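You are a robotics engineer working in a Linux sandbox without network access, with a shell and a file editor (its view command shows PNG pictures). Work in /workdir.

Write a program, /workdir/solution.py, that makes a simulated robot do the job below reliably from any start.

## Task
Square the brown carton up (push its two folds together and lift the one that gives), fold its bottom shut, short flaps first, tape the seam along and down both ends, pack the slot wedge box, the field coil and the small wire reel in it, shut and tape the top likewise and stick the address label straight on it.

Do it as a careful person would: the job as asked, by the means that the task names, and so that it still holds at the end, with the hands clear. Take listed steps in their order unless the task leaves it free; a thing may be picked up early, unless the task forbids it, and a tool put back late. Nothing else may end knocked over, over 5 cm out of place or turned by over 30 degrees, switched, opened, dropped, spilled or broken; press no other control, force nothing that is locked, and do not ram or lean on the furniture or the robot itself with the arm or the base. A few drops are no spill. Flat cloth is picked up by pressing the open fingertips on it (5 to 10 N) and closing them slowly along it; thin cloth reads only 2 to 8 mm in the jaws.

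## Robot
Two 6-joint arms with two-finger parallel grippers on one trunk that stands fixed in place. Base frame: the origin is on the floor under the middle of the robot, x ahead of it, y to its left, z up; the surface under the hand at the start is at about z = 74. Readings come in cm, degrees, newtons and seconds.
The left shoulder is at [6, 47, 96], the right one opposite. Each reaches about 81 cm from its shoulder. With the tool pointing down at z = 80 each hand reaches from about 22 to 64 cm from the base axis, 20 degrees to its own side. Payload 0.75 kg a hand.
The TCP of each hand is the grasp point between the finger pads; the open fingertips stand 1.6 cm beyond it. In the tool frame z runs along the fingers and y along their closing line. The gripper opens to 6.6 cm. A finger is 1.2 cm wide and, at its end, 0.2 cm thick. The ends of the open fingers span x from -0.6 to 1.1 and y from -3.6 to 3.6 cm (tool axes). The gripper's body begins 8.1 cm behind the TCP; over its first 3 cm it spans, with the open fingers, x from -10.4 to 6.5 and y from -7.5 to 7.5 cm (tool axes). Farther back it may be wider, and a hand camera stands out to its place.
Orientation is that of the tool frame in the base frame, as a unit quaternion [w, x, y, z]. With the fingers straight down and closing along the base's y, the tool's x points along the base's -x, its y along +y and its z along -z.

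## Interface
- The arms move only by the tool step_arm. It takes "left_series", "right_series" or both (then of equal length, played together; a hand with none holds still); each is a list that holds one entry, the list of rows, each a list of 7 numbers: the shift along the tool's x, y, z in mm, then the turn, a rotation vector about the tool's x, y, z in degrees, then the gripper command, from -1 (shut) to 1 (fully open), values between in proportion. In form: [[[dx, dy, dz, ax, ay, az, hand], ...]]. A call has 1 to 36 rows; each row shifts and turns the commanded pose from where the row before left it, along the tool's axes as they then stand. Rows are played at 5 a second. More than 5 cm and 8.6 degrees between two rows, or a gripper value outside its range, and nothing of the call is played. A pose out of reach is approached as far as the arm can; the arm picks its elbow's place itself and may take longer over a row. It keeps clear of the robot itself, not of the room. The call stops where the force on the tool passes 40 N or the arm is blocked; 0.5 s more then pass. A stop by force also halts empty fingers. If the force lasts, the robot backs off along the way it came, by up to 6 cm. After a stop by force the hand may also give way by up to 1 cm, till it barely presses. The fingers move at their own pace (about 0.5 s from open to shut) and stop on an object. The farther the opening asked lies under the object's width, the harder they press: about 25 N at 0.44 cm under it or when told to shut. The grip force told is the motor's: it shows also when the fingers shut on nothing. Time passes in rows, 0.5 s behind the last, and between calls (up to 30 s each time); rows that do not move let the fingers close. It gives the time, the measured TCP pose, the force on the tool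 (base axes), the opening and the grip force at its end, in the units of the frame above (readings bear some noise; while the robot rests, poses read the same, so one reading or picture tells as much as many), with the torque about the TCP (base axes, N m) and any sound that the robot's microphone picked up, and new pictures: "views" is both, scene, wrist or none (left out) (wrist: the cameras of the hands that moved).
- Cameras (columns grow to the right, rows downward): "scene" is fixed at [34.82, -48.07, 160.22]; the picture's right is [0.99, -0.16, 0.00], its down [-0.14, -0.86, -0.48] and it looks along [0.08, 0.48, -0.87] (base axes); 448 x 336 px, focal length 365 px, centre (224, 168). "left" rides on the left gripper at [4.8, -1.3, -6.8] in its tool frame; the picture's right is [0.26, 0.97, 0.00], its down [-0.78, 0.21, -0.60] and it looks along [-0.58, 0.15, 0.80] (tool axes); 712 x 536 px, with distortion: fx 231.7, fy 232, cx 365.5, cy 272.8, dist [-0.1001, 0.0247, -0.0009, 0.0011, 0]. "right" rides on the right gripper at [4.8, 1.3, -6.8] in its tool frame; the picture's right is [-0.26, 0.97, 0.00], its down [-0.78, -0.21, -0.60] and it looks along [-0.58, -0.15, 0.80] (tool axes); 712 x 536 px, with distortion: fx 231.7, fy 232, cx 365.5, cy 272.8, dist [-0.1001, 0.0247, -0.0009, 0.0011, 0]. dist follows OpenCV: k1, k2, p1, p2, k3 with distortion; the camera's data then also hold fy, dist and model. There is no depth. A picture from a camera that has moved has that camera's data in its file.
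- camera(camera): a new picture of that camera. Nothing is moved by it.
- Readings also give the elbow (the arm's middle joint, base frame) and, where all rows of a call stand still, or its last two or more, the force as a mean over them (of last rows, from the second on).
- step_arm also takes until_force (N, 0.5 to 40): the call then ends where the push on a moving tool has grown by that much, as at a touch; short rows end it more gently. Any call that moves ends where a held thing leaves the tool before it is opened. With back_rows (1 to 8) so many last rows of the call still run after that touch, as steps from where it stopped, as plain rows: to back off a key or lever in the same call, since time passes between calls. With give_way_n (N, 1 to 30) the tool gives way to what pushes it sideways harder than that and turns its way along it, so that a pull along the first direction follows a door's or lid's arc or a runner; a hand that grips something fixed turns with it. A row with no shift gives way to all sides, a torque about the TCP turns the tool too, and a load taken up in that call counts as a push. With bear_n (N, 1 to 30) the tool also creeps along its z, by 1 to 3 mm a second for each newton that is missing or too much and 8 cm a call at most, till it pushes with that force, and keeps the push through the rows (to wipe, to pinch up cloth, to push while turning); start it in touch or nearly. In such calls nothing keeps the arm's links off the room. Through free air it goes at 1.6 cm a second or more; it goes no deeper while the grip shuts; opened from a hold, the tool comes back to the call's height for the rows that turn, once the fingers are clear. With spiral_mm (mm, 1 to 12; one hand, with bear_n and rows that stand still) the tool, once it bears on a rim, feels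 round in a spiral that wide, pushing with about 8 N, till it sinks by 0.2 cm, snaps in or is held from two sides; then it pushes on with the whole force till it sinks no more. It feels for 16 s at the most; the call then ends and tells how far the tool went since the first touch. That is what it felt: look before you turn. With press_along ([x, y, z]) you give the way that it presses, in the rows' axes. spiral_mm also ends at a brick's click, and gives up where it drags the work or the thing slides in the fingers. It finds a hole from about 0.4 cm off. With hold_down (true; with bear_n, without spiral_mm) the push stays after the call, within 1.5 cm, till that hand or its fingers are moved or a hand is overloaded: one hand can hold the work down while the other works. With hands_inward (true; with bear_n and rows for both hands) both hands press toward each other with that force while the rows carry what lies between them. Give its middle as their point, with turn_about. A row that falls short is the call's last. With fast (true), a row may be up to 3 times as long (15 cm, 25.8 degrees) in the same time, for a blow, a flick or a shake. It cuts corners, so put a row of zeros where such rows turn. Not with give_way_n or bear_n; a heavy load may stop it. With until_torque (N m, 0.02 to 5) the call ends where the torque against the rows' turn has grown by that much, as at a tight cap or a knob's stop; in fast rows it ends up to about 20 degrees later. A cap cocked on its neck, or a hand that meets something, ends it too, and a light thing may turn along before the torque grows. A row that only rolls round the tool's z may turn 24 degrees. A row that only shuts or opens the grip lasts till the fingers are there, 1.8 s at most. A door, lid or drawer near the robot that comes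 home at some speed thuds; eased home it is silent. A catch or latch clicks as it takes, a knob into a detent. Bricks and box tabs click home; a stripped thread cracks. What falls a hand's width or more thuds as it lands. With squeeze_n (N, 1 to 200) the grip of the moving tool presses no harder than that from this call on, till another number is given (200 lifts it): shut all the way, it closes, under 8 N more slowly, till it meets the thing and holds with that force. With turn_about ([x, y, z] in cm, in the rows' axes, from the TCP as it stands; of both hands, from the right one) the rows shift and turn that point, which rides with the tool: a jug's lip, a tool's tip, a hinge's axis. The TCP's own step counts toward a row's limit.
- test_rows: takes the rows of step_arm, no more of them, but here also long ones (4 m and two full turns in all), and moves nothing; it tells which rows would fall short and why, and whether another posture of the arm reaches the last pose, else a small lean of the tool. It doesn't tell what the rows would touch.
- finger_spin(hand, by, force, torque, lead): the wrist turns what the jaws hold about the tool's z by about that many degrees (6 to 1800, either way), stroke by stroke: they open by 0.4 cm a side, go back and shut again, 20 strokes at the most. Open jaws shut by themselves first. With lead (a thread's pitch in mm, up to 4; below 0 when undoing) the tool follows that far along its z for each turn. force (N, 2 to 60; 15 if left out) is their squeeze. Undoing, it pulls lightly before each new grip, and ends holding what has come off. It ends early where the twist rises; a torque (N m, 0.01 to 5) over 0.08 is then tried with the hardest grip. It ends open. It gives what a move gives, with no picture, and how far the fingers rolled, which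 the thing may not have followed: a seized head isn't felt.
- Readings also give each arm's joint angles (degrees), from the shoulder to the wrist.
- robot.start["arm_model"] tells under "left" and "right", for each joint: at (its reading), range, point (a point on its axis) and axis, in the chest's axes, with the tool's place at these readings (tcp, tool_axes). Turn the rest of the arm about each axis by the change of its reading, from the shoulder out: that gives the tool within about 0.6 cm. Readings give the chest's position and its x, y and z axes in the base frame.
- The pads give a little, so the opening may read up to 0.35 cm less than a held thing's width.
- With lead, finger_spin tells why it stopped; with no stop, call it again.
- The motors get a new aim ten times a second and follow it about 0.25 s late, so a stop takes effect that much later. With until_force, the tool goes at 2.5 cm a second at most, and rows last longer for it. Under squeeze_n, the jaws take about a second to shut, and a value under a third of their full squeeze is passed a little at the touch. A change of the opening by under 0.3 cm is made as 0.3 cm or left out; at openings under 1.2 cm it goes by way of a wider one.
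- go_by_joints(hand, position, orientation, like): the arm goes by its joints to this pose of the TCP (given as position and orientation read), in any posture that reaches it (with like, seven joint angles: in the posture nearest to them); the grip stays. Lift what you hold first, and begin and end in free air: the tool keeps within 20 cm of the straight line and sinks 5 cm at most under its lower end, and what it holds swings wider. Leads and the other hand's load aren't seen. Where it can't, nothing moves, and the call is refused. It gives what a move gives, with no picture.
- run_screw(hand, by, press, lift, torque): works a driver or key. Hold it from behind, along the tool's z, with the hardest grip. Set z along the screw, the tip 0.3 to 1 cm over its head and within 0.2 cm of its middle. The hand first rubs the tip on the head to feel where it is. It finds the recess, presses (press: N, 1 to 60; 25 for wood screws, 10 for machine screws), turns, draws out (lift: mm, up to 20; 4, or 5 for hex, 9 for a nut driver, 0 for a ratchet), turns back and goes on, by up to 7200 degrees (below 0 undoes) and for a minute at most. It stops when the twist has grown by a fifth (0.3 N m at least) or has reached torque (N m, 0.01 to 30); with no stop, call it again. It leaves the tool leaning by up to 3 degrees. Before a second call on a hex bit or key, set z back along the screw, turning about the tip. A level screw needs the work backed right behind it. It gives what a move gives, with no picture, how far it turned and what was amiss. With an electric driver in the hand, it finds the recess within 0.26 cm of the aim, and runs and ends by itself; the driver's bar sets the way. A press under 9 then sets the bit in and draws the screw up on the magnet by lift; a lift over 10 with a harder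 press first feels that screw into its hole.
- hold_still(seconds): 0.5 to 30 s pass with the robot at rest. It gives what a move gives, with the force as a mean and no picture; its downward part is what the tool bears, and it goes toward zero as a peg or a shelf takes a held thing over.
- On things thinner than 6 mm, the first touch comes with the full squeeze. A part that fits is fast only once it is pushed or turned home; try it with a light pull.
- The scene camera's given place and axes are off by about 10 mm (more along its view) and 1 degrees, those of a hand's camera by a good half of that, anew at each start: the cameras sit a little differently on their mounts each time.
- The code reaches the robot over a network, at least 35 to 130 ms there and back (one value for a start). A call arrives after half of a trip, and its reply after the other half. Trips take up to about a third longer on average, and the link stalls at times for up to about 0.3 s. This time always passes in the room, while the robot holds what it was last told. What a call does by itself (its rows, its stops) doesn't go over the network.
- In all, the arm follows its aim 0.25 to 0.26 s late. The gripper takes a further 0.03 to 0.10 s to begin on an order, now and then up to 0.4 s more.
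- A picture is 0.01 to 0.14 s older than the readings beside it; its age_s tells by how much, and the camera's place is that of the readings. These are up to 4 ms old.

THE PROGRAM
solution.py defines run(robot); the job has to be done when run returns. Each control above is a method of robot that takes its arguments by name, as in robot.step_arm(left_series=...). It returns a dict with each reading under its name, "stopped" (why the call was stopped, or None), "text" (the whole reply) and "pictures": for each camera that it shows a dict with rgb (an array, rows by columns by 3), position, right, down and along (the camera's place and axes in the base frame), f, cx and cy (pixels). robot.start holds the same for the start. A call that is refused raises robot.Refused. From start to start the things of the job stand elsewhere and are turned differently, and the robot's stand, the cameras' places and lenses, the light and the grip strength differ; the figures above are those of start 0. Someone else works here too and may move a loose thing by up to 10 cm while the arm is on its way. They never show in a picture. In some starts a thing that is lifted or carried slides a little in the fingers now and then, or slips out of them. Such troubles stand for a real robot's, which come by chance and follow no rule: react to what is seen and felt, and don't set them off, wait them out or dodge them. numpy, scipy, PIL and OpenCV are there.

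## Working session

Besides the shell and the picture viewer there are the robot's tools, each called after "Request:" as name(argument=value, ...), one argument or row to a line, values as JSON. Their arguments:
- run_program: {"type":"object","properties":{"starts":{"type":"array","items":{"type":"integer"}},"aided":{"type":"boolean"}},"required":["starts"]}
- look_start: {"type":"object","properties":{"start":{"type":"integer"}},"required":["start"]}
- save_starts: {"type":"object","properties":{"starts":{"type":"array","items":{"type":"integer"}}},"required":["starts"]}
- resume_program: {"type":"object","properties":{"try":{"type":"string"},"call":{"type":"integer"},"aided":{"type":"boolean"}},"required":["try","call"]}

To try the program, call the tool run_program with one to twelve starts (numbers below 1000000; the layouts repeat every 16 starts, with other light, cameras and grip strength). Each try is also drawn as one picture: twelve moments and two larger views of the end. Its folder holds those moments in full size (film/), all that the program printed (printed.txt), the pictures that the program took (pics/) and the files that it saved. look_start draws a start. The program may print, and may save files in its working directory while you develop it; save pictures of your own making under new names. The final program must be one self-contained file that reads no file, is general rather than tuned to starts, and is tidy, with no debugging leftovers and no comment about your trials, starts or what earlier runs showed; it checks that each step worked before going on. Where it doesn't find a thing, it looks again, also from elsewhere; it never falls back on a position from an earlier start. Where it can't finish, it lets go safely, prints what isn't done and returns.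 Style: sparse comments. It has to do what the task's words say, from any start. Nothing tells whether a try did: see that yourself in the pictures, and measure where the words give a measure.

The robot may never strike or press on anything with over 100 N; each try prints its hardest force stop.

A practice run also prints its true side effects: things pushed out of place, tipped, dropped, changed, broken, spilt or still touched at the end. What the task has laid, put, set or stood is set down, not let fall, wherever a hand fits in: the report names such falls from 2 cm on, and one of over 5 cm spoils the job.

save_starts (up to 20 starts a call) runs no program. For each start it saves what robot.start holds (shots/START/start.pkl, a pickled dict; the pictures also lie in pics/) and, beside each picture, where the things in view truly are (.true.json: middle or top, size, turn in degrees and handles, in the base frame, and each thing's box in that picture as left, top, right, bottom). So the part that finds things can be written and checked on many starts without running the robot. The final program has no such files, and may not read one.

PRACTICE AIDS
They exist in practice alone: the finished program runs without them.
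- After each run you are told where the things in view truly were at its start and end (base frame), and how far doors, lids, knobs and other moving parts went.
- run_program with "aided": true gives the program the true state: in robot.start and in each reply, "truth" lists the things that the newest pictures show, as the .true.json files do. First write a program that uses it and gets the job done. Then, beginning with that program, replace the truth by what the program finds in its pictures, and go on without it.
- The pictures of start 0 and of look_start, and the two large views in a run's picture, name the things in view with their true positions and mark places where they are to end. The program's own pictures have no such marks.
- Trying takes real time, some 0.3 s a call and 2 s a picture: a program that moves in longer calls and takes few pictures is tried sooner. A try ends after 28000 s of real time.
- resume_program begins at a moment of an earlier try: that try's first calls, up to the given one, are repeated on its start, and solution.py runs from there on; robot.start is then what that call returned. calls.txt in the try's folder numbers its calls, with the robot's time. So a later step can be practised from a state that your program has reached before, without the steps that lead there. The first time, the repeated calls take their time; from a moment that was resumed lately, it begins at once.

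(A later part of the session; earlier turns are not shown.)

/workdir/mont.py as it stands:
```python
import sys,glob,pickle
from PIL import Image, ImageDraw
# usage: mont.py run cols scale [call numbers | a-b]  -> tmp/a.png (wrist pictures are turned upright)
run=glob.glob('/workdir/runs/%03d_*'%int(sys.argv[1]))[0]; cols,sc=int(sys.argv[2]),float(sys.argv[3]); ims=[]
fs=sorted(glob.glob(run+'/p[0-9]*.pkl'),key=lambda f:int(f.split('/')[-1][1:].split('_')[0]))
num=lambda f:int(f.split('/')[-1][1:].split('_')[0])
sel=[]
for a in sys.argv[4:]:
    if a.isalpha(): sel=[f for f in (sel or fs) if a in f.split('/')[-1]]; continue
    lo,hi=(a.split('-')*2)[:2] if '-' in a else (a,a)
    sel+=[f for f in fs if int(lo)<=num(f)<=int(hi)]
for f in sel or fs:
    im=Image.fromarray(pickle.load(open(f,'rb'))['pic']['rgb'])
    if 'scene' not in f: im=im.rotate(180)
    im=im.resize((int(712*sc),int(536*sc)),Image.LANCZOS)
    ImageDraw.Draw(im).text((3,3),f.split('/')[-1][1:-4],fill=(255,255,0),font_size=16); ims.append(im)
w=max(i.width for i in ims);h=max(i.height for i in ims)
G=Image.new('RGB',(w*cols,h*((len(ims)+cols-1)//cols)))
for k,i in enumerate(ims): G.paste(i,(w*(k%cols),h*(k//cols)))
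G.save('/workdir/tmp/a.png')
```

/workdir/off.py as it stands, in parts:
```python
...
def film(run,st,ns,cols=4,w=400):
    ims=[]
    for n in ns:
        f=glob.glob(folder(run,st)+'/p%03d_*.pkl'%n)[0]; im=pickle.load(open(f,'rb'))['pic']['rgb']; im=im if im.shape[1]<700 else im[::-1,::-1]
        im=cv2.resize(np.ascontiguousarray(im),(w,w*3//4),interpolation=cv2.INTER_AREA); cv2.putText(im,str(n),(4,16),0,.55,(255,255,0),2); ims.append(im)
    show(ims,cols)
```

```bash
cd /workdir; for s in 40 42 47 44; do echo "== $s"; sed -n '/>> label/,$p' runs/082_start$s/log.txt | cut -c1-230 | tail -32; done; cat dev.py | head -70
```

```text
== 40
   ~ pinch #344 batf=90.1 frtf=90.4 letf=91.8 ritf=90.8 | carton [39.8 0.5 79.2] yaw -33 tilt 90 pe gun [57.1 -39.3 76.9] yaw 92 tilt 0 lag [-0.1 0.1 -0.3] [0.0 0.0 0.0] 
#345 mv t=499.1 | R[31.8 -35.2 83.0] F[-17 -7 23] w0.6
#346 mv t=502.3 | R[30.7 -34.3 96.3] F[1 2 -8] w0.0
   ~ peeled #348 batf=90.1 frtf=90.4 letf=91.8 ritf=90.8 | carton [39.8 0.5 79.2] yaw -33 tilt 90 pe gun [57.1 -39.3 76.9] yaw 92 tilt 0 lag [-0.1 0.1 -0.3] [0.0 0.0 0.0] LABEL [-13.3 23.9 8.8] yaw 35 tilt 57 z [89.0, 97.4]
#349 mv t=503.4 | L[28.1 13.4 101.7] F[0 0 -8] w6.6
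#350 mv t=511.0 | L[39.8 -0.2 104.6] F[-15 14 -6] w6.6
#351 mv t=514.0 | R[31.0 -8.1 91.9] F[-2 -13 1] w0.0
   FIT box [352, 353] [-0.5 0.3 0.1 -2.2 -0.6 0.0] grade 0.98 [[47, 49], [44, 44]] surprise 0 
#354 mv t=515.1 | R[31.5 -8.5 90.9] F[-1 2 4] w0.0
   ~ aligned #356 batf=90.1 frtf=90.4 letf=91.8 ritf=90.8 | carton [39.8 0.5 79.2] yaw -33 tilt 90 pe gun [57.1 -39.3 76.9] yaw 92 tilt 0 lag [-0.1 0.0 0.0] [0.0 0.0 0.0] LABEL [-0.7 3.2 4.8] yaw 2 tilt 35 z [86.5, 91.9]
#357 mv t=517.4 | R[31.3 -8.6 85.0] F[-4 -13 9] w0.0
#358 mv t=522.8 | L[36.9 -8.9 95.0] F[1 -0 4] w2.5
#359 mv t=524.0 | L[37.2 -8.9 89.0] F[2 -1 4] w2.5
#360 mv t=525.8 | L[37.4 -8.9 86.9] F[-7 12 22] w2.5
   ~ pressed #362 batf=90.2 frtf=90.3 ritf=90.5 | carton [39.8 0.5 79.2] yaw -33 tilt 90 pe gun [57.1 -39.3 76.9] yaw 92 tilt 0 lag [-0.1 -0.0 -0.8] [-0.0 0.1 -0.1] LABEL [-1.2 3.3 0.8] yaw 2 tilt 0 z [84.4, 85.9]
#363 mv t=527.3 | R[31.4 -8.7 85.1] F[-1 0 10] w1.2
#364 mv t=529.5 | R[30.3 -7.7 85.2] F[2 -11 -3] w0.9
#365 mv t=530.8 | R[29.3 -8.1 85.5] F[-2 5 1] w1.4 stopped in row 4 (right hand): the force on the tool passed its limit at 40 N (the readings are from after the stop) (hand on the other arm); the comm
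#366 mv t=532.9 | R[28.1 -16.2 92.6] F[-9 -12 12] w1.3 the left wrist leant on something, up to 12 N stopped in row 8 (right hand): the force on the tool passed its limit at 40 N (the readings are from after the stop) (hand on the
#367 mv t=534.6 | L[34.2 -10.8 93.4] F[-10 14 -2] w2.5 stopped in row 5 (left hand): the force on the tool passed its limit at 40 N (the readings are from after the stop) (hand on the other arm); the comma
#368 mv t=537.2 | L[35.4 -8.7 88.6] F[6 -11 29] w2.4
#369 mv t=538.5 | L[34.5 -5.9 88.8] F[11 -13 1] w2.4
#370 mv t=540.0 | L[34.8 -6.0 88.6] F[5 4 34] w2.5
#371 mv t=541.6 | L[33.4 -5.2 91.3] F[14 -11 -24] w2.5
#372 mv t=542.8 | L[34.0 -4.7 93.0] F[0 -0 2] w2.5 stopped in row 3 (left hand): the force on the tool passed its limit at 40 N (the readings are from after the stop) (hand on the other arm); the comma
#373 mv t=548.2 | L[39.9 -0.1 103.1] F[-14 13 -6] w2.5
   FIT box [374, 375] [30.9 -13.6 -76.4] grade 0.32 [[12, 47], [20, 53]] surprise 0 TRUE address l [30.6 -13.5] -83
#376 mv t=551.4 | L[31.4 0.8 103.7] F[9 -11 2] w2.5
   FIT box [377, 378] [31.6 -17.2 -80.6] grade 0.20 [[8, 54], [7, 22]] surprise 0 TRUE address l [30.6 -13.5] -82
#379 mv t=554.9 | L[37.0 0.4 104.7] F[-11 11 -5] w2.5
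   FIT box [380, 381] [29.8 -16.5 29.0] grade 0.29 [[7, 54], [21, 42]] surprise 0 TRUE address l [30.6 -13.5] -82
FAILED label the label on the carton was not found 
== 42
#350 mv t=496.6 | R[29.7 -32.2 84.8] F[0 2 4] w3.6
#351 mv t=498.0 | R[31.5 -32.1 82.7] F[-4 -4 5] w3.6
   ~ pinch #352 batf=90.2 frtf=90.4 letf=91.7 ritf=90.5 | carton [39.3 0.5 79.2] yaw -34 tilt 90 pe gun [57.2 -39.1 76.9] yaw 82 tilt 0 lag [-0.1 0.1 -0.3] [0.0 0.0 0.0] 
#353 mv t=499.4 | R[32.0 -31.9 83.6] F[-14 -8 25] w0.0
#354 mv t=502.6 | R[31.6 -32.0 96.7] F[1 2 -7] w0.0
   ~ peeled #356 batf=90.2 frtf=90.4 letf=91.7 ritf=90.5 | carton [39.3 0.5 79.2] yaw -34 tilt 90 pe gun [57.2 -39.1 76.9] yaw 82 tilt 0 lag [-0.1 0.1 -0.4] [0.0 0.0 0.0] LABEL [-13.6 22.4 8.8] yaw 30 tilt 57 z [89.1, 97.3]
#357 mv t=503.7 | L[26.3 12.6 101.2] F[0 0 -7] w6.6
#358 mv t=511.3 | L[39.6 -0.1 103.6] F[-16 16 -7] w6.6
#359 mv t=514.2 | R[30.7 -6.8 92.7] F[-2 -12 2] w0.0
   FIT box [360, 361] [-0.5 -0.1 0.2 -1.3 0.0 -0.7] grade 1.00 [[50, 50], [43, 43]] surprise 0 
#362 mv t=515.2 | R[31.3 -6.9 91.6] F[0 2 4] w0.0
   ~ aligned #364 batf=90.2 frtf=90.4 letf=91.7 ritf=90.5 | carton [39.3 0.5 79.2] yaw -34 tilt 90 pe gun [57.2 -39.1 76.9] yaw 82 tilt 0 lag [-0.0 0.0 -0.0] [0.0 0.0 0.0] LABEL [-0.6 3.2 4.8] yaw 1 tilt 36 z [86.4, 91.9]
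#365 mv t=517.5 | R[31.2 -7.1 85.6] F[-3 -10 8] w0.0
#366 mv t=522.9 | L[36.0 -9.0 94.2] F[3 -3 4] w2.5
#367 mv t=524.0 | L[36.0 -9.1 88.1] F[1 -2 5] w2.5
#368 mv t=525.8 | L[36.1 -9.1 86.2] F[1 2 25] w2.5
   ~ pressed #370 batf=90.2 frtf=90.3 letf=91.7 ritf=90.3 | carton [39.4 0.6 79.2] yaw -34 tilt 90 pe gun [57.2 -39.1 76.9] yaw 82 tilt 0 lag [-0.0 0.0 -1.0] [-0.0 0.2 -0.2] LABEL [-1.3 3.3 0.8] yaw 1 tilt 0 z [84.4, 85.9]
#371 mv t=527.1 | R[31.4 -7.1 85.8] F[-4 -6 11] w1.2
#372 mv t=529.1 | R[31.0 -6.7 85.7] F[7 -6 -3] w0.8
#373 mv t=530.4 | R[30.1 -7.0 86.0] F[-3 -8 -0] w1.4 stopped in row 4 (right hand): the force on the tool passed its limit at 40 N (the readings are from after the stop) (hand on the other arm); the comm
#374 mv t=533.4 | R[31.4 -29.9 102.5] F[8 6 3] w1.4
#375 mv t=535.0 | L[35.0 -7.9 91.3] F[8 -11 -4] w2.5
#376 mv t=537.2 | L[33.9 -7.5 86.1] F[-5 10 12] w2.5
#377 mv t=538.4 | L[32.0 -6.4 88.5] F[11 -14 -3] w2.5
#378 mv t=540.0 | L[31.8 -6.1 86.1] F[-3 6 19] w2.5
#379 mv t=541.5 | L[32.0 -6.2 95.5] F[1 -1 -6] w2.5
#380 mv t=542.5 | L[31.9 -6.2 100.6] F[1 -1 -7] w2.5
#381 mv t=547.9 | L[39.8 -0.1 104.1] F[-10 8 -4] w2.5
   FIT box [382, 383] [32.7 -12.2 -34.5] grade 1.00 [[56, 56], [56, 56]] surprise 1 TRUE address l [32.2 -12.2] -124
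   ~ done #385 batf=90.3 frtf=90.3 letf=91.4 ritf=90.2 | carton [37.4 -2.3 79.2] yaw -35 tilt 90 pe gun [57.2 -39.1 76.9] yaw 82 tilt 0 lag [0.0 0.0 0.0] [0.1 0.0 0.0] LABEL [-1.1 3.4 0.1] yaw 1 tilt 0 z [84.4, 84.5]
#386 mv t=552.7 | L[32.0 29.9 103.3] F[9 -5 4] w2.5
   cpu 1.1 == checkpoint label2 call 386
== 47
#346 mv t=524.3 | R[32.6 -27.6 82.6] F[-4 -4 5] w3.6
   ~ pinch #347 batf=90.2 frtf=90.4 letf=91.8 ritf=91.4 | carton [39.8 1.2 79.2] yaw -33 tilt 90 pe gun [58.0 -40.0 76.9] yaw 95 tilt 0 lag [-0.2 0.1 -0.3] [0.0 0.0 0.0] 
#348 mv t=525.9 | R[33.1 -27.4 83.5] F[-11 -8 26] w0.1
#349 mv t=529.2 | R[32.5 -27.5 96.9] F[1 1 -6] w0.0
   ~ peeled #351 batf=90.2 frtf=90.4 letf=91.8 ritf=91.4 | carton [39.8 1.2 79.2] yaw -33 tilt 90 pe gun [58.0 -40.0 76.9] yaw 95 tilt 0 lag [-0.2 0.1 -0.3] [0.0 0.0 0.0] LABEL [-12.2 19.7 8.7] yaw 20 tilt 57 z [89.0, 97.2]
#352 mv t=530.6 | L[24.8 13.1 99.7] F[0 0 -8] w6.6
#353 mv t=538.3 | L[39.8 -0.5 103.5] F[-15 16 -8] w6.6
#354 mv t=541.5 | R[30.9 -5.5 92.5] F[-2 -13 2] w0.0
   FIT box [355, 356] [-0.5 -0.1 0.1 -0.3 -0.6 -1.5] grade 0.99 [[47, 48], [43, 43]] surprise 0 
#357 mv t=542.8 | R[31.1 -5.7 91.1] F[2 16 -6] w0.0
#358 mv t=543.6 | R[31.3 -5.8 91.4] F[3 17 -6] w0.0
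   ~ aligned #360 batf=90.2 frtf=90.4 letf=91.8 ritf=91.4 | carton [39.8 1.2 79.2] yaw -33 tilt 90 pe gun [58.0 -40.0 76.9] yaw 95 tilt 0 lag [-0.0 0.0 0.0] [0.0 0.0 0.0] LABEL [-0.6 3.2 4.6] yaw 1 tilt 35 z [86.3, 91.7]
#361 mv t=546.1 | R[31.3 -5.8 85.7] F[-2 -13 4] w0.0
#362 mv t=551.6 | L[35.8 -9.4 94.1] F[-0 1 4] w2.5
#363 mv t=552.8 | L[35.7 -9.4 88.2] F[2 -2 4] w2.5
#364 mv t=554.7 | L[35.9 -9.3 86.0] F[4 -2 22] w2.5
   ~ pressed #366 batf=90.2 frtf=90.3 letf=91.8 ritf=91.3 | carton [39.8 1.2 79.2] yaw -34 tilt 90 pe gun [58.0 -40.0 76.9] yaw 95 tilt 0 lag [-0.1 0.0 -0.8] [-0.1 0.0 -0.3] LABEL [-1.2 3.2 0.8] yaw 1 tilt 0 z [84.4, 85.9]
#367 mv t=556.9 | R[31.5 -5.8 85.8] F[-0 4 2] w1.3
#368 mv t=558.9 | R[30.7 -5.3 85.8] F[4 -6 -4] w0.9
#369 mv t=560.2 | R[30.0 -5.5 86.0] F[-1 5 0] w1.2 stopped in row 4 (right hand): the force on the tool passed its limit at 40 N (the readings are from after the stop) (hand on the other arm); the comm
#370 mv t=561.7 | R[29.5 -11.3 89.0] F[5 24 -17] w1.6 right hand out of reach, approached as far as the arm can: row 4 (row 4: the arm would meet the other arm; short by 1.4 cm and 3.0 degrees)
#371 mv t=562.5 | L[34.7 -10.6 87.6] F[-0 -6 5] w2.4 left hand out of reach, approached as far as the arm can: row 1 (row 1: the arm would meet the other arm; short by 3.6 cm and 3.0 degrees)
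#372 mv t=563.4 | L[34.7 -10.6 87.7] F[-1 -6 6] w2.4 left hand out of reach, approached as far as the arm can: row 1 (row 1: the arm would meet the other arm; short by 1.1 cm and 1.0 degrees)
#373 mv t=564.2 | L[34.7 -10.6 87.7] F[0 -6 5] w2.4 left hand out of reach, approached as far as the arm can: row 1 (row 1: the arm would meet the other arm; short by 1.9 cm and 3.0 degrees)
#374 mv t=565.1 | L[34.7 -10.6 87.7] F[-0 -7 6] w2.4 left hand out of reach, approached as far as the arm can: row 1 (row 1: the arm would meet the other arm; short by 1.0 cm and 1.0 degrees)
#375 mv t=565.9 | L[34.7 -10.6 87.7] F[0 -7 6] w2.4 left hand out of reach, approached as far as the arm can: row 1 (row 1: the arm would meet the other arm; short by 3.3 cm and 1.0 degrees)
#376 mv t=566.8 | L[34.7 -10.6 87.7] F[0 -6 6] w2.4 left hand out of reach, approached as far as the arm can: row 1 (row 1: the arm would meet the other arm; short by 3.4 cm and 1.0 degrees)
#377 mv t=572.2 | L[41.1 0.5 101.3] F[-16 16 -6] w2.5
   FIT box [378, 379] [34.5 -12.6 -18.2] grade 0.46 [[34, 39], [10, 56]] surprise 0 TRUE address l [34.6 -13.6] -98
   ~ done #381 batf=90.1 frtf=90.3 letf=91.6 ritf=91.3 | carton [33.4 -2.5 81.8] yaw -9 tilt 89 pe gun [58.0 -40.0 76.9] yaw 95 tilt 0 lag [0.0 0.0 0.0] [-0.9 0.9 -0.6] LABEL [-2.7 3.1 2.9] yaw 1 tilt 19 z [85.3, 89.2]
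#382 mv t=576.7 | L[33.1 29.8 103.0] F[9 -7 4] w2.5
FAILED label the label is not straight 
== 44
#373 mv t=554.4 | R[29.3 -29.1 85.2] F[-4 -7 3] w3.6
#374 mv t=556.0 | R[31.4 -29.2 83.0] F[-4 -6 3] w3.6
   ~ pinch #375 batf=90.4 frtf=90.5 letf=96.5 ritf=95.1 | carton [40.1 -0.1 79.2] yaw -34 tilt 90 pe gun [54.5 -37.4 76.9] yaw 92 tilt 0 lag [-0.2 0.1 -0.3] [0.0 0.0 0.0] 
#376 mv t=557.8 | R[31.2 -28.6 83.4] F[-14 -9 17] w0.6
#377 mv t=561.1 | R[30.9 -29.3 97.0] F[1 1 -8] w0.0
   ~ peeled #379 batf=90.4 frtf=90.5 letf=96.5 ritf=95.1 | carton [40.1 -0.1 79.2] yaw -34 tilt 90 pe gun [54.5 -37.4 76.9] yaw 92 tilt 0 lag [-0.2 0.0 -0.4] [0.0 0.0 0.0] LABEL [-10.7 20.5 8.2] yaw 29 tilt 58 z [88.4, 96.7]
#380 mv t=562.5 | L[27.7 12.4 101.2] F[1 2 -6] w6.6
#381 mv t=570.2 | L[40.1 -0.8 103.9] F[-16 17 -7] w6.6
#382 mv t=573.2 | R[31.4 -7.4 93.1] F[-2 -15 2] w0.0
   FIT box [383, 384] [0.1 -0.2 0.1 -1.3 -0.5 -0.8] grade 0.99 [[45, 46], [40, 40]] surprise 0 
#385 mv t=574.5 | R[31.6 -6.9 92.2] F[-2 -6 3] w0.0
   ~ aligned #387 batf=90.4 frtf=90.5 letf=96.5 ritf=95.1 | carton [40.1 -0.1 79.2] yaw -34 tilt 90 pe gun [54.5 -37.4 76.9] yaw 92 tilt 0 lag [-0.0 0.0 -0.0] [0.0 0.0 0.0] LABEL [-0.5 2.9 4.8] yaw 1 tilt 35 z [86.5, 91.9]
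#388 mv t=577.1 | R[31.6 -7.0 86.2] F[-3 -9 9] w0.0
#389 mv t=582.6 | L[36.9 -9.7 94.3] F[2 -2 4] w2.5
#390 mv t=583.9 | L[36.9 -9.7 88.7] F[2 -3 4] w2.5
#391 mv t=585.7 | L[37.1 -9.7 86.3] F[-9 13 22] w2.5
   ~ pressed #393 batf=90.4 frtf=90.5 letf=96.5 ritf=95.1 | carton [40.1 -0.1 79.2] yaw -34 tilt 90 pe gun [54.5 -37.4 76.9] yaw 92 tilt 0 lag [-0.1 0.1 -0.9] [0.0 -0.0 -0.1] LABEL [-1.2 3.0 0.7] yaw 1 tilt 0 z [84.4, 85.9]
#394 mv t=587.3 | R[31.7 -7.0 86.1] F[-0 2 6] w1.3
#395 mv t=589.1 | R[29.7 -5.5 86.2] F[1 0 -4] w1.4
#396 mv t=591.6 | R[28.3 -18.6 94.5] F[2 13 -3] w1.4
#397 mv t=594.6 | R[31.4 -30.0 103.1] F[8 6 1] w1.4
#398 mv t=596.3 | L[34.8 -8.0 87.2] F[12 -16 -4] w2.5
#399 mv t=597.8 | L[34.9 -8.1 86.3] F[-2 5 18] w2.5
#400 mv t=599.1 | L[32.9 -6.8 87.9] F[10 -14 -5] w2.5
#401 mv t=600.7 | L[32.8 -6.6 86.3] F[-1 5 19] w2.5
#402 mv t=602.4 | L[32.7 -6.6 95.4] F[1 -1 -7] w2.5
#403 mv t=603.4 | L[32.5 -6.5 100.8] F[1 -1 -6] w2.5
#404 mv t=609.0 | L[40.4 -0.8 104.5] F[-15 14 -8] w2.5
   FIT box [405, 406] [35.6 -9.8 -32.9] grade 1.00 [[56, 56], [56, 56]] surprise 0 TRUE address l [35.2 -9.7] -123
   ~ done #408 batf=90.5 frtf=90.5 letf=96.5 ritf=95.2 | carton [40.1 -0.1 79.2] yaw -34 tilt 90 pe gun [54.5 -37.4 76.9] yaw 92 tilt 0 lag [0.0 0.0 0.0] [0.2 0.1 0.0] LABEL [-1.1 3.0 0.1] yaw 1 tilt 1 z [84.4, 84.6]
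#409 mv t=614.0 | L[32.0 29.8 103.2] F[10 -6 4] w2.5
   cpu 1.1 == checkpoint label2 call 409
"""Development harness: logging, checkpoints."""
import sys, os, pickle, time, glob
sys.path.insert(0, '/workdir')
import numpy as np
from core import *
np.set_printoptions(precision=1, suppress=True, linewidth=200)
STD = ('stops so far','clock','left_','right_','chest','right joints','left joints')
def f1(v): return '[' + ' '.join('%.1f' % x for x in v) + ']'

class Spy:
    def __init__(s, robot, n0=0):
        s._r = robot; s.n = n0; s.start = robot.start; s.Refused = robot.Refused; s.rig = None; s.truth = {}
        s.quiet = False; s.npic = 0; s.log = []
        s._truth(robot.start)
    def _truth(s, r):
        s.fresh = {t['name'].replace('brown carton ', ''): t for t in r.get('truth', [])}
        s.truth.update(s.fresh)
    def __getattr__(s, name):
        fn = getattr(s._r, name)
        def w(**kw):
            r = fn(**kw); s.n += 1
            s.reads = {**s.__dict__.get('reads', {}), **{k: v for k, v in r.items() if k not in ('pictures', 'text')}}
            if r.get('pictures'):
                s._truth(r)
                for c, p in r['pictures'].items():
                    pickle.dump(dict(pic=p, read=s.reads), open('p%03d_%s.pkl' % (s.n, c), 'wb'))
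            hs = [h for h in HANDS if h + '_series' in kw or kw.get('hand') == h]
            extra = [l for l in r['text'].split('\n') if not l.startswith(STD)]
            out = '#%d %s t=%s' % (s.n, name.replace('step_arm', 'mv'), r.get('clock'))
            if name == 'camera': out += ' ' + kw['camera']; extra = []
            for h in hs:
                out += ' | %s%s F[%.0f %.0f %.0f] w%.1f' % (h[0].upper(), f1(r[h + '_position']), *r[h + '_wrist_force'], r[h + '_gripper_width'])
            extra = [e[:150] for e in extra if not e.startswith('pictures')]
            if (not s.quiet and name != 'camera') or extra: print(out, *extra, flush=True)
            return r
        return w
    def angles(s):
        return ' '.join('%s=%.4g' % (''.join(w[0] if i else w[:2] for i, w in enumerate(k.split())), t['now']) for k, t in sorted(s.fresh.items()) if 'now' in t and abs(t['now']) > 2.5 and (abs(t['now'] - 90) > 2.7 or 'top' in k)) + ' | ' + ' '.join('%s %s yaw %.0f tilt %.0f' % (k[-6:], f1(t['centre']), t['yaw'], t['tilt']) for k, t in s.fresh.items() if k in ('brown carton', 'blue tape gun'))

def begin(robot, resume=None):
    """resume=(run folder prefix, checkpoint name)"""
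    if resume is None:
        spy = Spy(robot); rig = Rig(spy); rig.mem = {}
    else:
        d = pickle.load(open(glob.glob('/workdir/runs/%s*/ck_%s.pkl' % resume)[0], 'rb'))
        spy = Spy(robot, d['n']); rig = Rig.__new__(Rig); rig.__dict__.update(d['rig']); rig.robot = spy
        rig.__dict__.setdefault('load',{h:None for h in HANDS})
        spy.truth = {**d['truth'], **spy.truth}
    return rig, spy

def ck(rig, name):
    d = {k: v for k, v in rig.__dict__.items() if k != 'robot'}
    d['last'] = {k: v for k, v in d['last'].items() if k != 'pictures'}
    pickle.dump(dict(n=rig.robot.n, rig=d, truth=rig.robot.truth), open('ck_%s.pkl' % name, 'wb'))
    print('== checkpoint', name, 'call', rig.robot.n, flush=True)

def err(rig, h):
    a, m = rig.aim[h], rig.at(h)
    return '%s err %s %s q %s' % (h, f1(m.p - a.p), f1(rotvec(m.R @ a.R.T)), np.round(rig.joints(h)))

def look(rig, *cams):
    for c in cams or ('scene',): rig.picture(c)
    print('   #%d' % rig.robot.n, rig.robot.angles(), flush=True)

def loadpic(run, n):
    f = glob.glob('/workdir/runs/%03d_*/p%03d_*.pkl' % (run, n))[0]
    d = pickle.load(open(f, 'rb')); return View(d['pic']), d['read']
def readpose(r, h):
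    w, x, y, z = r[h + '_orientation']; return Pose(r[h + '_position'], Rotation.from_quat([x, y, z, w]).as_matrix())
def plane(view, o, a, b, ra, rb, sc, gamma=1, step=2):
```

```bash
cd /workdir; sed -n '/def label(self)/,/def note/p' job_081.py | head -24; for d in runs/081_start* runs/082_start4[68]; do if grep -q '~ pressed' $d/log.txt; then echo "== $d"; grep -B1 -A4 '~ pressed' $d/log.txt | grep -v '~' | cut -c1-130; fi; done; python3 - <<EOF
from off import *
film(82,40,[355,356,361,362],cols=2,w=600)
EOF
```

```text
    def label(self):
        """The left hand presses the label on while the right one slides out from under its end."""
        def dab(along, height, force=0):
            return (self.top @ tip_at(LABEL_PLACE.p + (along, 0, height), downward(X, 15, -36))).pushing(-force * Z)

        seen, laid = self.peel_label(), self.top @ LABEL_PLACE
        end = seen @ vec(-3.4, 0, 0)
        hand = self.at("right").turned(Z, wrap(heading(laid.R[:, 0]) - heading(seen.R[:, 0])), end) + (laid @ vec(-3.4, 0, 0) - end)
        self.go(right=hand + 7 * Z, tol=0.3)
        self.note("aligned", "scene", "left")
        self.move(right=hand + 0.8 * Z, speed=4)
        self.travel(left=dab(-1.8, 9), grip=grip_for(2.5))
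        self.go(left=dab(-1.8, 3), tol=0.3)
        self.move(left=[dab(-1.8, 0.3, 3), dab(-1.8, 0, 12)], speed=4)
        self.note("pressed", "scene", "left")
        self.move(right=grip_for(1.4), rest=2)
        tip, back = hand @ TIP, self.top.R[:, 0]
        out = lambda cm, up: hand.turned(laid.R[:, 1], 4 * cm, tip) + cm * back + up * Z
        self.move(right=[out(1, 0.8), out(2.2, 0.8), out(3.5, 0.8)], speed=3)
        self.go(right=out(4.5, 9))
        self.park("right")
        for before, along in ((-1.8, 1.0), (1.0, 3.4)):
            self.go(left=[dab(before, 2.5), dab(along, 2.5)])
            self.move(left=[dab(along, 0.3, 3), dab(along, 0, 9)], speed=5)
== runs/081_start28
#432 mv t=640.5 | L[36.7 -9.0 86.4] F[1 1 28] w2.6
#435 mv t=642.1 | R[31.1 -6.7 86.1] F[1 10 6] w1.3
#436 mv t=644.1 | R[29.1 -5.2 86.3] F[2 -1 -2] w1.3
#437 mv t=645.5 | R[27.5 -4.5 93.9] F[0 1 -7] w1.4
#438 mv t=648.4 | R[32.4 -30.1 103.3] F[9 5 3] w1.4
== runs/081_start29
#449 mv t=680.8 | L[36.8 -9.0 86.8] F[2 3 24] w2.7
#452 mv t=682.4 | R[29.6 -5.2 85.0] F[-1 -6 4] w1.4
#453 mv t=684.6 | R[26.7 -3.1 85.3] F[2 8 -5] w1.4
#454 mv t=686.0 | R[25.9 -2.4 93.5] F[0 1 -6] w1.4
#455 mv t=689.0 | R[32.1 -29.1 103.3] F[7 6 4] w1.4
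== runs/081_start31
#477 mv t=735.5 | L[36.2 -10.2 86.0] F[2 4 26] w2.6
#480 mv t=737.9 | R[30.9 -6.3 85.8] F[-0 -6 1] w1.4
#481 mv t=740.0 | R[29.1 -4.7 86.1] F[3 0 -1] w1.3
#482 mv t=741.4 | R[27.2 -3.9 93.7] F[1 2 -7] w1.4
#483 mv t=742.2 | R[27.4 -4.5 94.2] F[1 9 -4] w1.4 right hand out of reach, approached as far as the arm can: row 1 (row 1: the ar
== runs/081_start35
#368 mv t=526.5 | L[36.5 -8.9 85.1] F[-3 8 23] w2.5
#371 mv t=528.0 | R[29.7 -5.4 86.2] F[-1 -1 2] w1.4
#372 mv t=529.9 | R[26.9 -3.4 86.5] F[2 8 -6] w1.4
#373 mv t=531.3 | R[26.1 -3.0 94.7] F[1 2 -6] w1.4
#374 mv t=534.3 | R[32.1 -29.5 103.2] F[9 6 4] w1.4
== runs/082_start46
#388 mv t=560.9 | L[35.7 -9.6 85.5] F[-2 5 24] w2.6
#391 mv t=562.7 | R[30.9 -5.7 86.3] F[-0 4 6] w1.3
#392 mv t=564.5 | R[28.7 -3.8 86.6] F[2 10 -5] w1.4
#393 mv t=566.9 | R[27.8 -17.1 94.9] F[1 11 -2] w1.4
#394 mv t=570.1 | R[32.3 -29.7 103.0] F[1 2 -4] w1.4
== runs/082_start48
#368 mv t=521.1 | L[36.1 -9.7 85.3] F[4 -2 24] w2.6
#371 mv t=522.8 | R[31.1 -6.1 86.2] F[-2 -1 6] w1.3
#372 mv t=524.5 | R[29.1 -4.4 86.4] F[2 4 -2] w1.4
#373 mv t=526.9 | R[27.8 -17.4 94.7] F[2 12 -2] w1.4
#374 mv t=529.9 | R[32.3 -30.3 102.9] F[-0 1 -6] w1.4
```

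View /workdir/tmp/a.png

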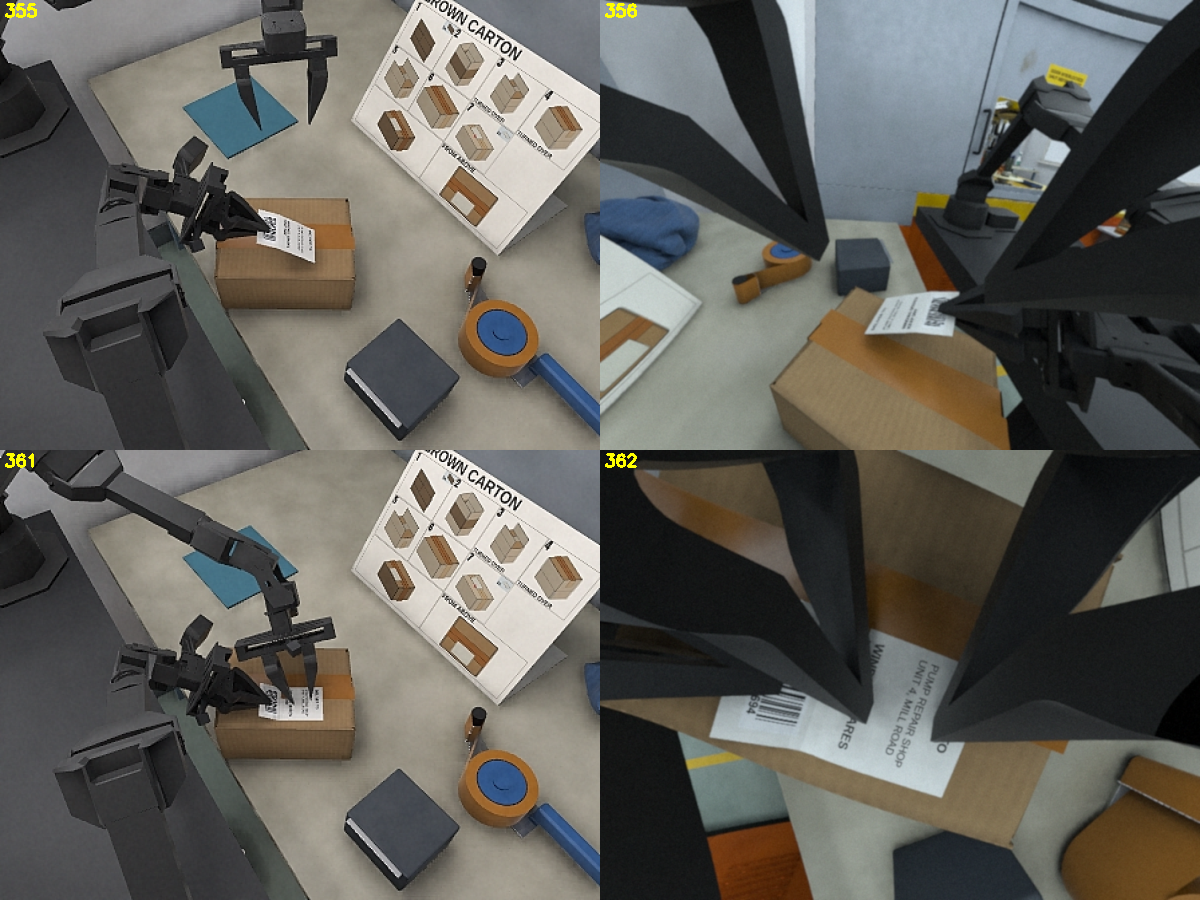

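```bash
cd /workdir; diff <(sed -n '/def label_grip/,/def label(self)/p' job_081.py) <(sed -n '/def label_grip/,/def label(self)/p' job.py); for d in runs/07[5-9]_start* runs/08[0-2]_start*; do if [ -f $d/log.txt ] && grep -q '~ pressed' $d/log.txt; then echo "== $d $(grep -B4 '~ aligned' $d/log.txt | grep FIT | cut -c22-70) | $(grep -A2 '~ pressed' $d/log.txt | grep -v '~' | sed 's/.*| //' | cut -c1-42 | tr '\n' ' ') $(grep '~ pressed' $d/log.txt | sed 's/.*LABEL//')"; fi; done
```

```text
1,2c1,13
<     def label_grip(self, pitch, turn=0):
<         return tip_at(vec(-3.4, 0, 0), rot(Z, turn) @ pointing(rot(Y, pitch) @ X, -Y))
---
>     def label_grip(self, pitch, turn=0, depth=1.7):
>         return tip_at(vec(depth - 5, 0, 0), rot(Z, turn) @ pointing(rot(Y, pitch) @ X, -Y))
> 
>     def see_label_in_hand(self):
>         hanging = self.at("right") @ self.label_grip(-9).inv()
>         model, shots, fits = lambda v: label_at(hanging @ offset(v)), self.shots("scene", "left"), []
>         for along in (-1.2, -0.4, 0.6):
>             for shot in shots:
>                 shot.correct(shot.effect @ self.errors.mean)
>             fits.append(Fit(self.errors, shots, model, along * np.eye(6)[0], (1, 1.5, 1, 8, 10, 15), np.zeros(6), 2.5))
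>         fit = max(fits, key=lambda fit: fit.grade)
>         self.report(fit, model)
>         return hanging @ offset(fit.values) if fit.grade > 0.6 else None
6,7c17,21
<         for _ in attempts("the label could not be taken"):
<             self.overlook(vec(*self.feeder[:2], LABEL_HEIGHT - 6), ["right"], 70)
---
>         def grip():
>             turn = np.clip(-5 - 0.4 * self.feeder[2], -18, 0)
>             return placed(self.feeder, LABEL_HEIGHT) @ self.label_grip(51, turn, 1.7 + 0.35 * attempt)
> 
>         def see():
9,13c23,29
<             frame = placed(self.feeder, LABEL_HEIGHT)
<             grip, way = frame @ self.label_grip(47, np.clip(-5 - 0.4 * self.feeder[2], -18, 0)), frame.R[:, 0]
<             self.travel(right=grip.back(3) + 8 * Z, grip=grip_for(3.6))
<             self.go(right=grip.back(3), tol=0.3)
<             self.go(right=grip, speed=4)
---
> 
>         for attempt in attempts("the label could not be taken", 4):
>             self.overlook(vec(*self.feeder[:2], LABEL_HEIGHT - 6), ["right"], 70)
>             see()
>             self.approach(lambda: dict(right=grip().back(3) + 8 * Z), see, grip_for(3.6))
>             self.go(right=grip().back(3), tol=0.3)
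>             self.go(right=grip(), speed=4)
16c32,33
<             self.go(right=[grip - way + 2.5 * Z, grip - way + 6 * Z, grip + 14 * Z], speed=6)
---
>             peeling = grip() - placed(self.feeder).R[:, 0]
>             self.go(right=[peeling + 2.5 * Z, peeling + 6 * Z, grip() + 14 * Z], speed=6)
21,26c38,40
<             hanging = self.at("right") @ self.label_grip(-9).inv()
<             model = lambda v: label_at(hanging @ offset(v))
<             fit = Fit(self.errors, self.shots("scene", "left"), model, np.zeros(6), (1, 1.5, 1, 8, 10, 15), reach=3)
<             self.report(fit, model)
<             if fit.grade > 0.6:
<                 return hanging @ offset(fit.values)
---
>             seen = self.see_label_in_hand()
>             if seen is not None:
>                 return seen
== runs/076_start0  | L[42.1 26.5 96.3] F[1 -1 -6] w0.0     ~ pressed #45 baw=130.6 lew=49.4 | carton [44.7 6.9 74.6] yaw -90 tilt 2 lag [-0.9 -1.2 0.1] [-1.1 2.1 1.8]
== runs/076_start13  | L[43.5 26.1 97.3] F[1 -1 -6] w0.0 heard: t     ~ pressed #65 baw=126.5 lew=53.5 | carton [45.9 5.9 74.8] yaw -88 tilt 3 lag [-0.2 -0.5 0.1] [-2.1 2.2 0.9]
== runs/076_start5  | L[42.2 25.8 97.0] F[-0 0 -7] w0.0     ~ pressed #45 baw=130.4 lew=49.6 | carton [44.4 6.0 74.7] yaw -87 tilt 3 lag [-0.3 -0.6 0.1] [-1.5 2.8 1.7]
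== runs/078_start8  [-0.6 0.0 0.1 -1.3 0.5 -0.3] grade 1.00 [[51, 51 | R[32.5 -6.1 85.0] F[-4 -10 10] w1.3 R[30.4 -4.1 85.4] F[2 -1 -0] w1.3   [-1.5 2.7 0.8] yaw -0 tilt 0 z [84.4, 85.9]
== runs/081_start28  [0.1 0.0 0.4 -0.6 -0.4 -0.6] grade 0.99 [[50, 51 | R[31.1 -6.7 86.1] F[1 10 6] w1.3 R[29.1 -5.2 86.3] F[2 -1 -2] w1.3   [-0.9 3.3 0.7] yaw 1 tilt 0 z [84.4, 85.9]
== runs/081_start29  [0.7 0.7 0.3 -3.8 -0.9 6.4] grade 0.99 [[52, 53] | R[29.6 -5.2 85.0] F[-1 -6 4] w1.4 R[26.7 -3.1 85.3] F[2 8 -5] w1.4   [-0.8 3.2 0.7] yaw -1 tilt 0 z [84.4, 85.8]
== runs/081_start31  [-0.0 -0.2 0.4 -0.9 -0.3 -2.7] grade 0.99 [[45,  | R[30.9 -6.3 85.8] F[-0 -6 1] w1.4 R[29.1 -4.7 86.1] F[3 0 -1] w1.3   [-1.0 3.1 0.7] yaw 1 tilt 0 z [84.4, 85.8]
== runs/081_start35  [1.1 0.1 0.1 -1.5 11.0 -6.4] grade 0.87 [[50, 55 | R[29.7 -5.4 86.2] F[-1 -1 2] w1.4 R[26.9 -3.4 86.5] F[2 8 -6] w1.4   [0.3 3.0 1.0] yaw 9 tilt 7 z [84.5, 86.3]
== runs/082_start40  [-0.5 0.3 0.1 -2.2 -0.6 0.0] grade 0.98 [[47, 49 | R[31.4 -8.7 85.1] F[-1 0 10] w1.2 R[30.3 -7.7 85.2] F[2 -11 -3] w0.9   [-1.2 3.3 0.8] yaw 2 tilt 0 z [84.4, 85.9]
== runs/082_start42  [-0.5 -0.1 0.2 -1.3 0.0 -0.7] grade 1.00 [[50, 5 | R[31.4 -7.1 85.8] F[-4 -6 11] w1.2 R[31.0 -6.7 85.7] F[7 -6 -3] w0.8   [-1.3 3.3 0.8] yaw 1 tilt 0 z [84.4, 85.9]
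== runs/082_start44  [0.1 -0.2 0.1 -1.3 -0.5 -0.8] grade 0.99 [[45, 4 | R[31.7 -7.0 86.1] F[-0 2 6] w1.3 R[29.7 -5.5 86.2] F[1 0 -4] w1.4   [-1.2 3.0 0.7] yaw 1 tilt 0 z [84.4, 85.9]
== runs/082_start46  [-0.1 -0.4 0.1 -0.8 0.0 -1.3] grade 1.00 [[52, 5 | R[30.9 -5.7 86.3] F[-0 4 6] w1.3 R[28.7 -3.8 86.6] F[2 10 -5] w1.4   [-1.1 3.3 0.8] yaw 0 tilt 0 z [84.4, 85.9]
== runs/082_start47  [-0.5 -0.1 0.1 -0.3 -0.6 -1.5] grade 0.99 [[47,  | R[31.5 -5.8 85.8] F[-0 4 2] w1.3 R[30.7 -5.3 85.8] F[4 -6 -4] w0.9   [-1.2 3.2 0.8] yaw 1 tilt 0 z [84.4, 85.9]
== runs/082_start48  [-0.1 -0.0 -0.1 -2.1 -0.3 0.2] grade 0.93 [[20,  | R[31.1 -6.1 86.2] F[-2 -1 6] w1.3 R[29.1 -4.4 86.4] F[2 4 -2] w1.4   [-1.1 2.9 0.8] yaw 1 tilt 0 z [84.4, 85.9]
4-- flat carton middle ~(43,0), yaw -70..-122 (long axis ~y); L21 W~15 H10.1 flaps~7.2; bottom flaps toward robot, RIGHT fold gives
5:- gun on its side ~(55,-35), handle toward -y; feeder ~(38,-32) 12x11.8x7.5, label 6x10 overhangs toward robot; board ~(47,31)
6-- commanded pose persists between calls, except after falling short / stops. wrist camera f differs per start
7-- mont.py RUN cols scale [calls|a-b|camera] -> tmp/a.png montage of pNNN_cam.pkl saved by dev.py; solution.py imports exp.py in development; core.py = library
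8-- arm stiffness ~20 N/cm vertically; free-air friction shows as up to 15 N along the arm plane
--
```

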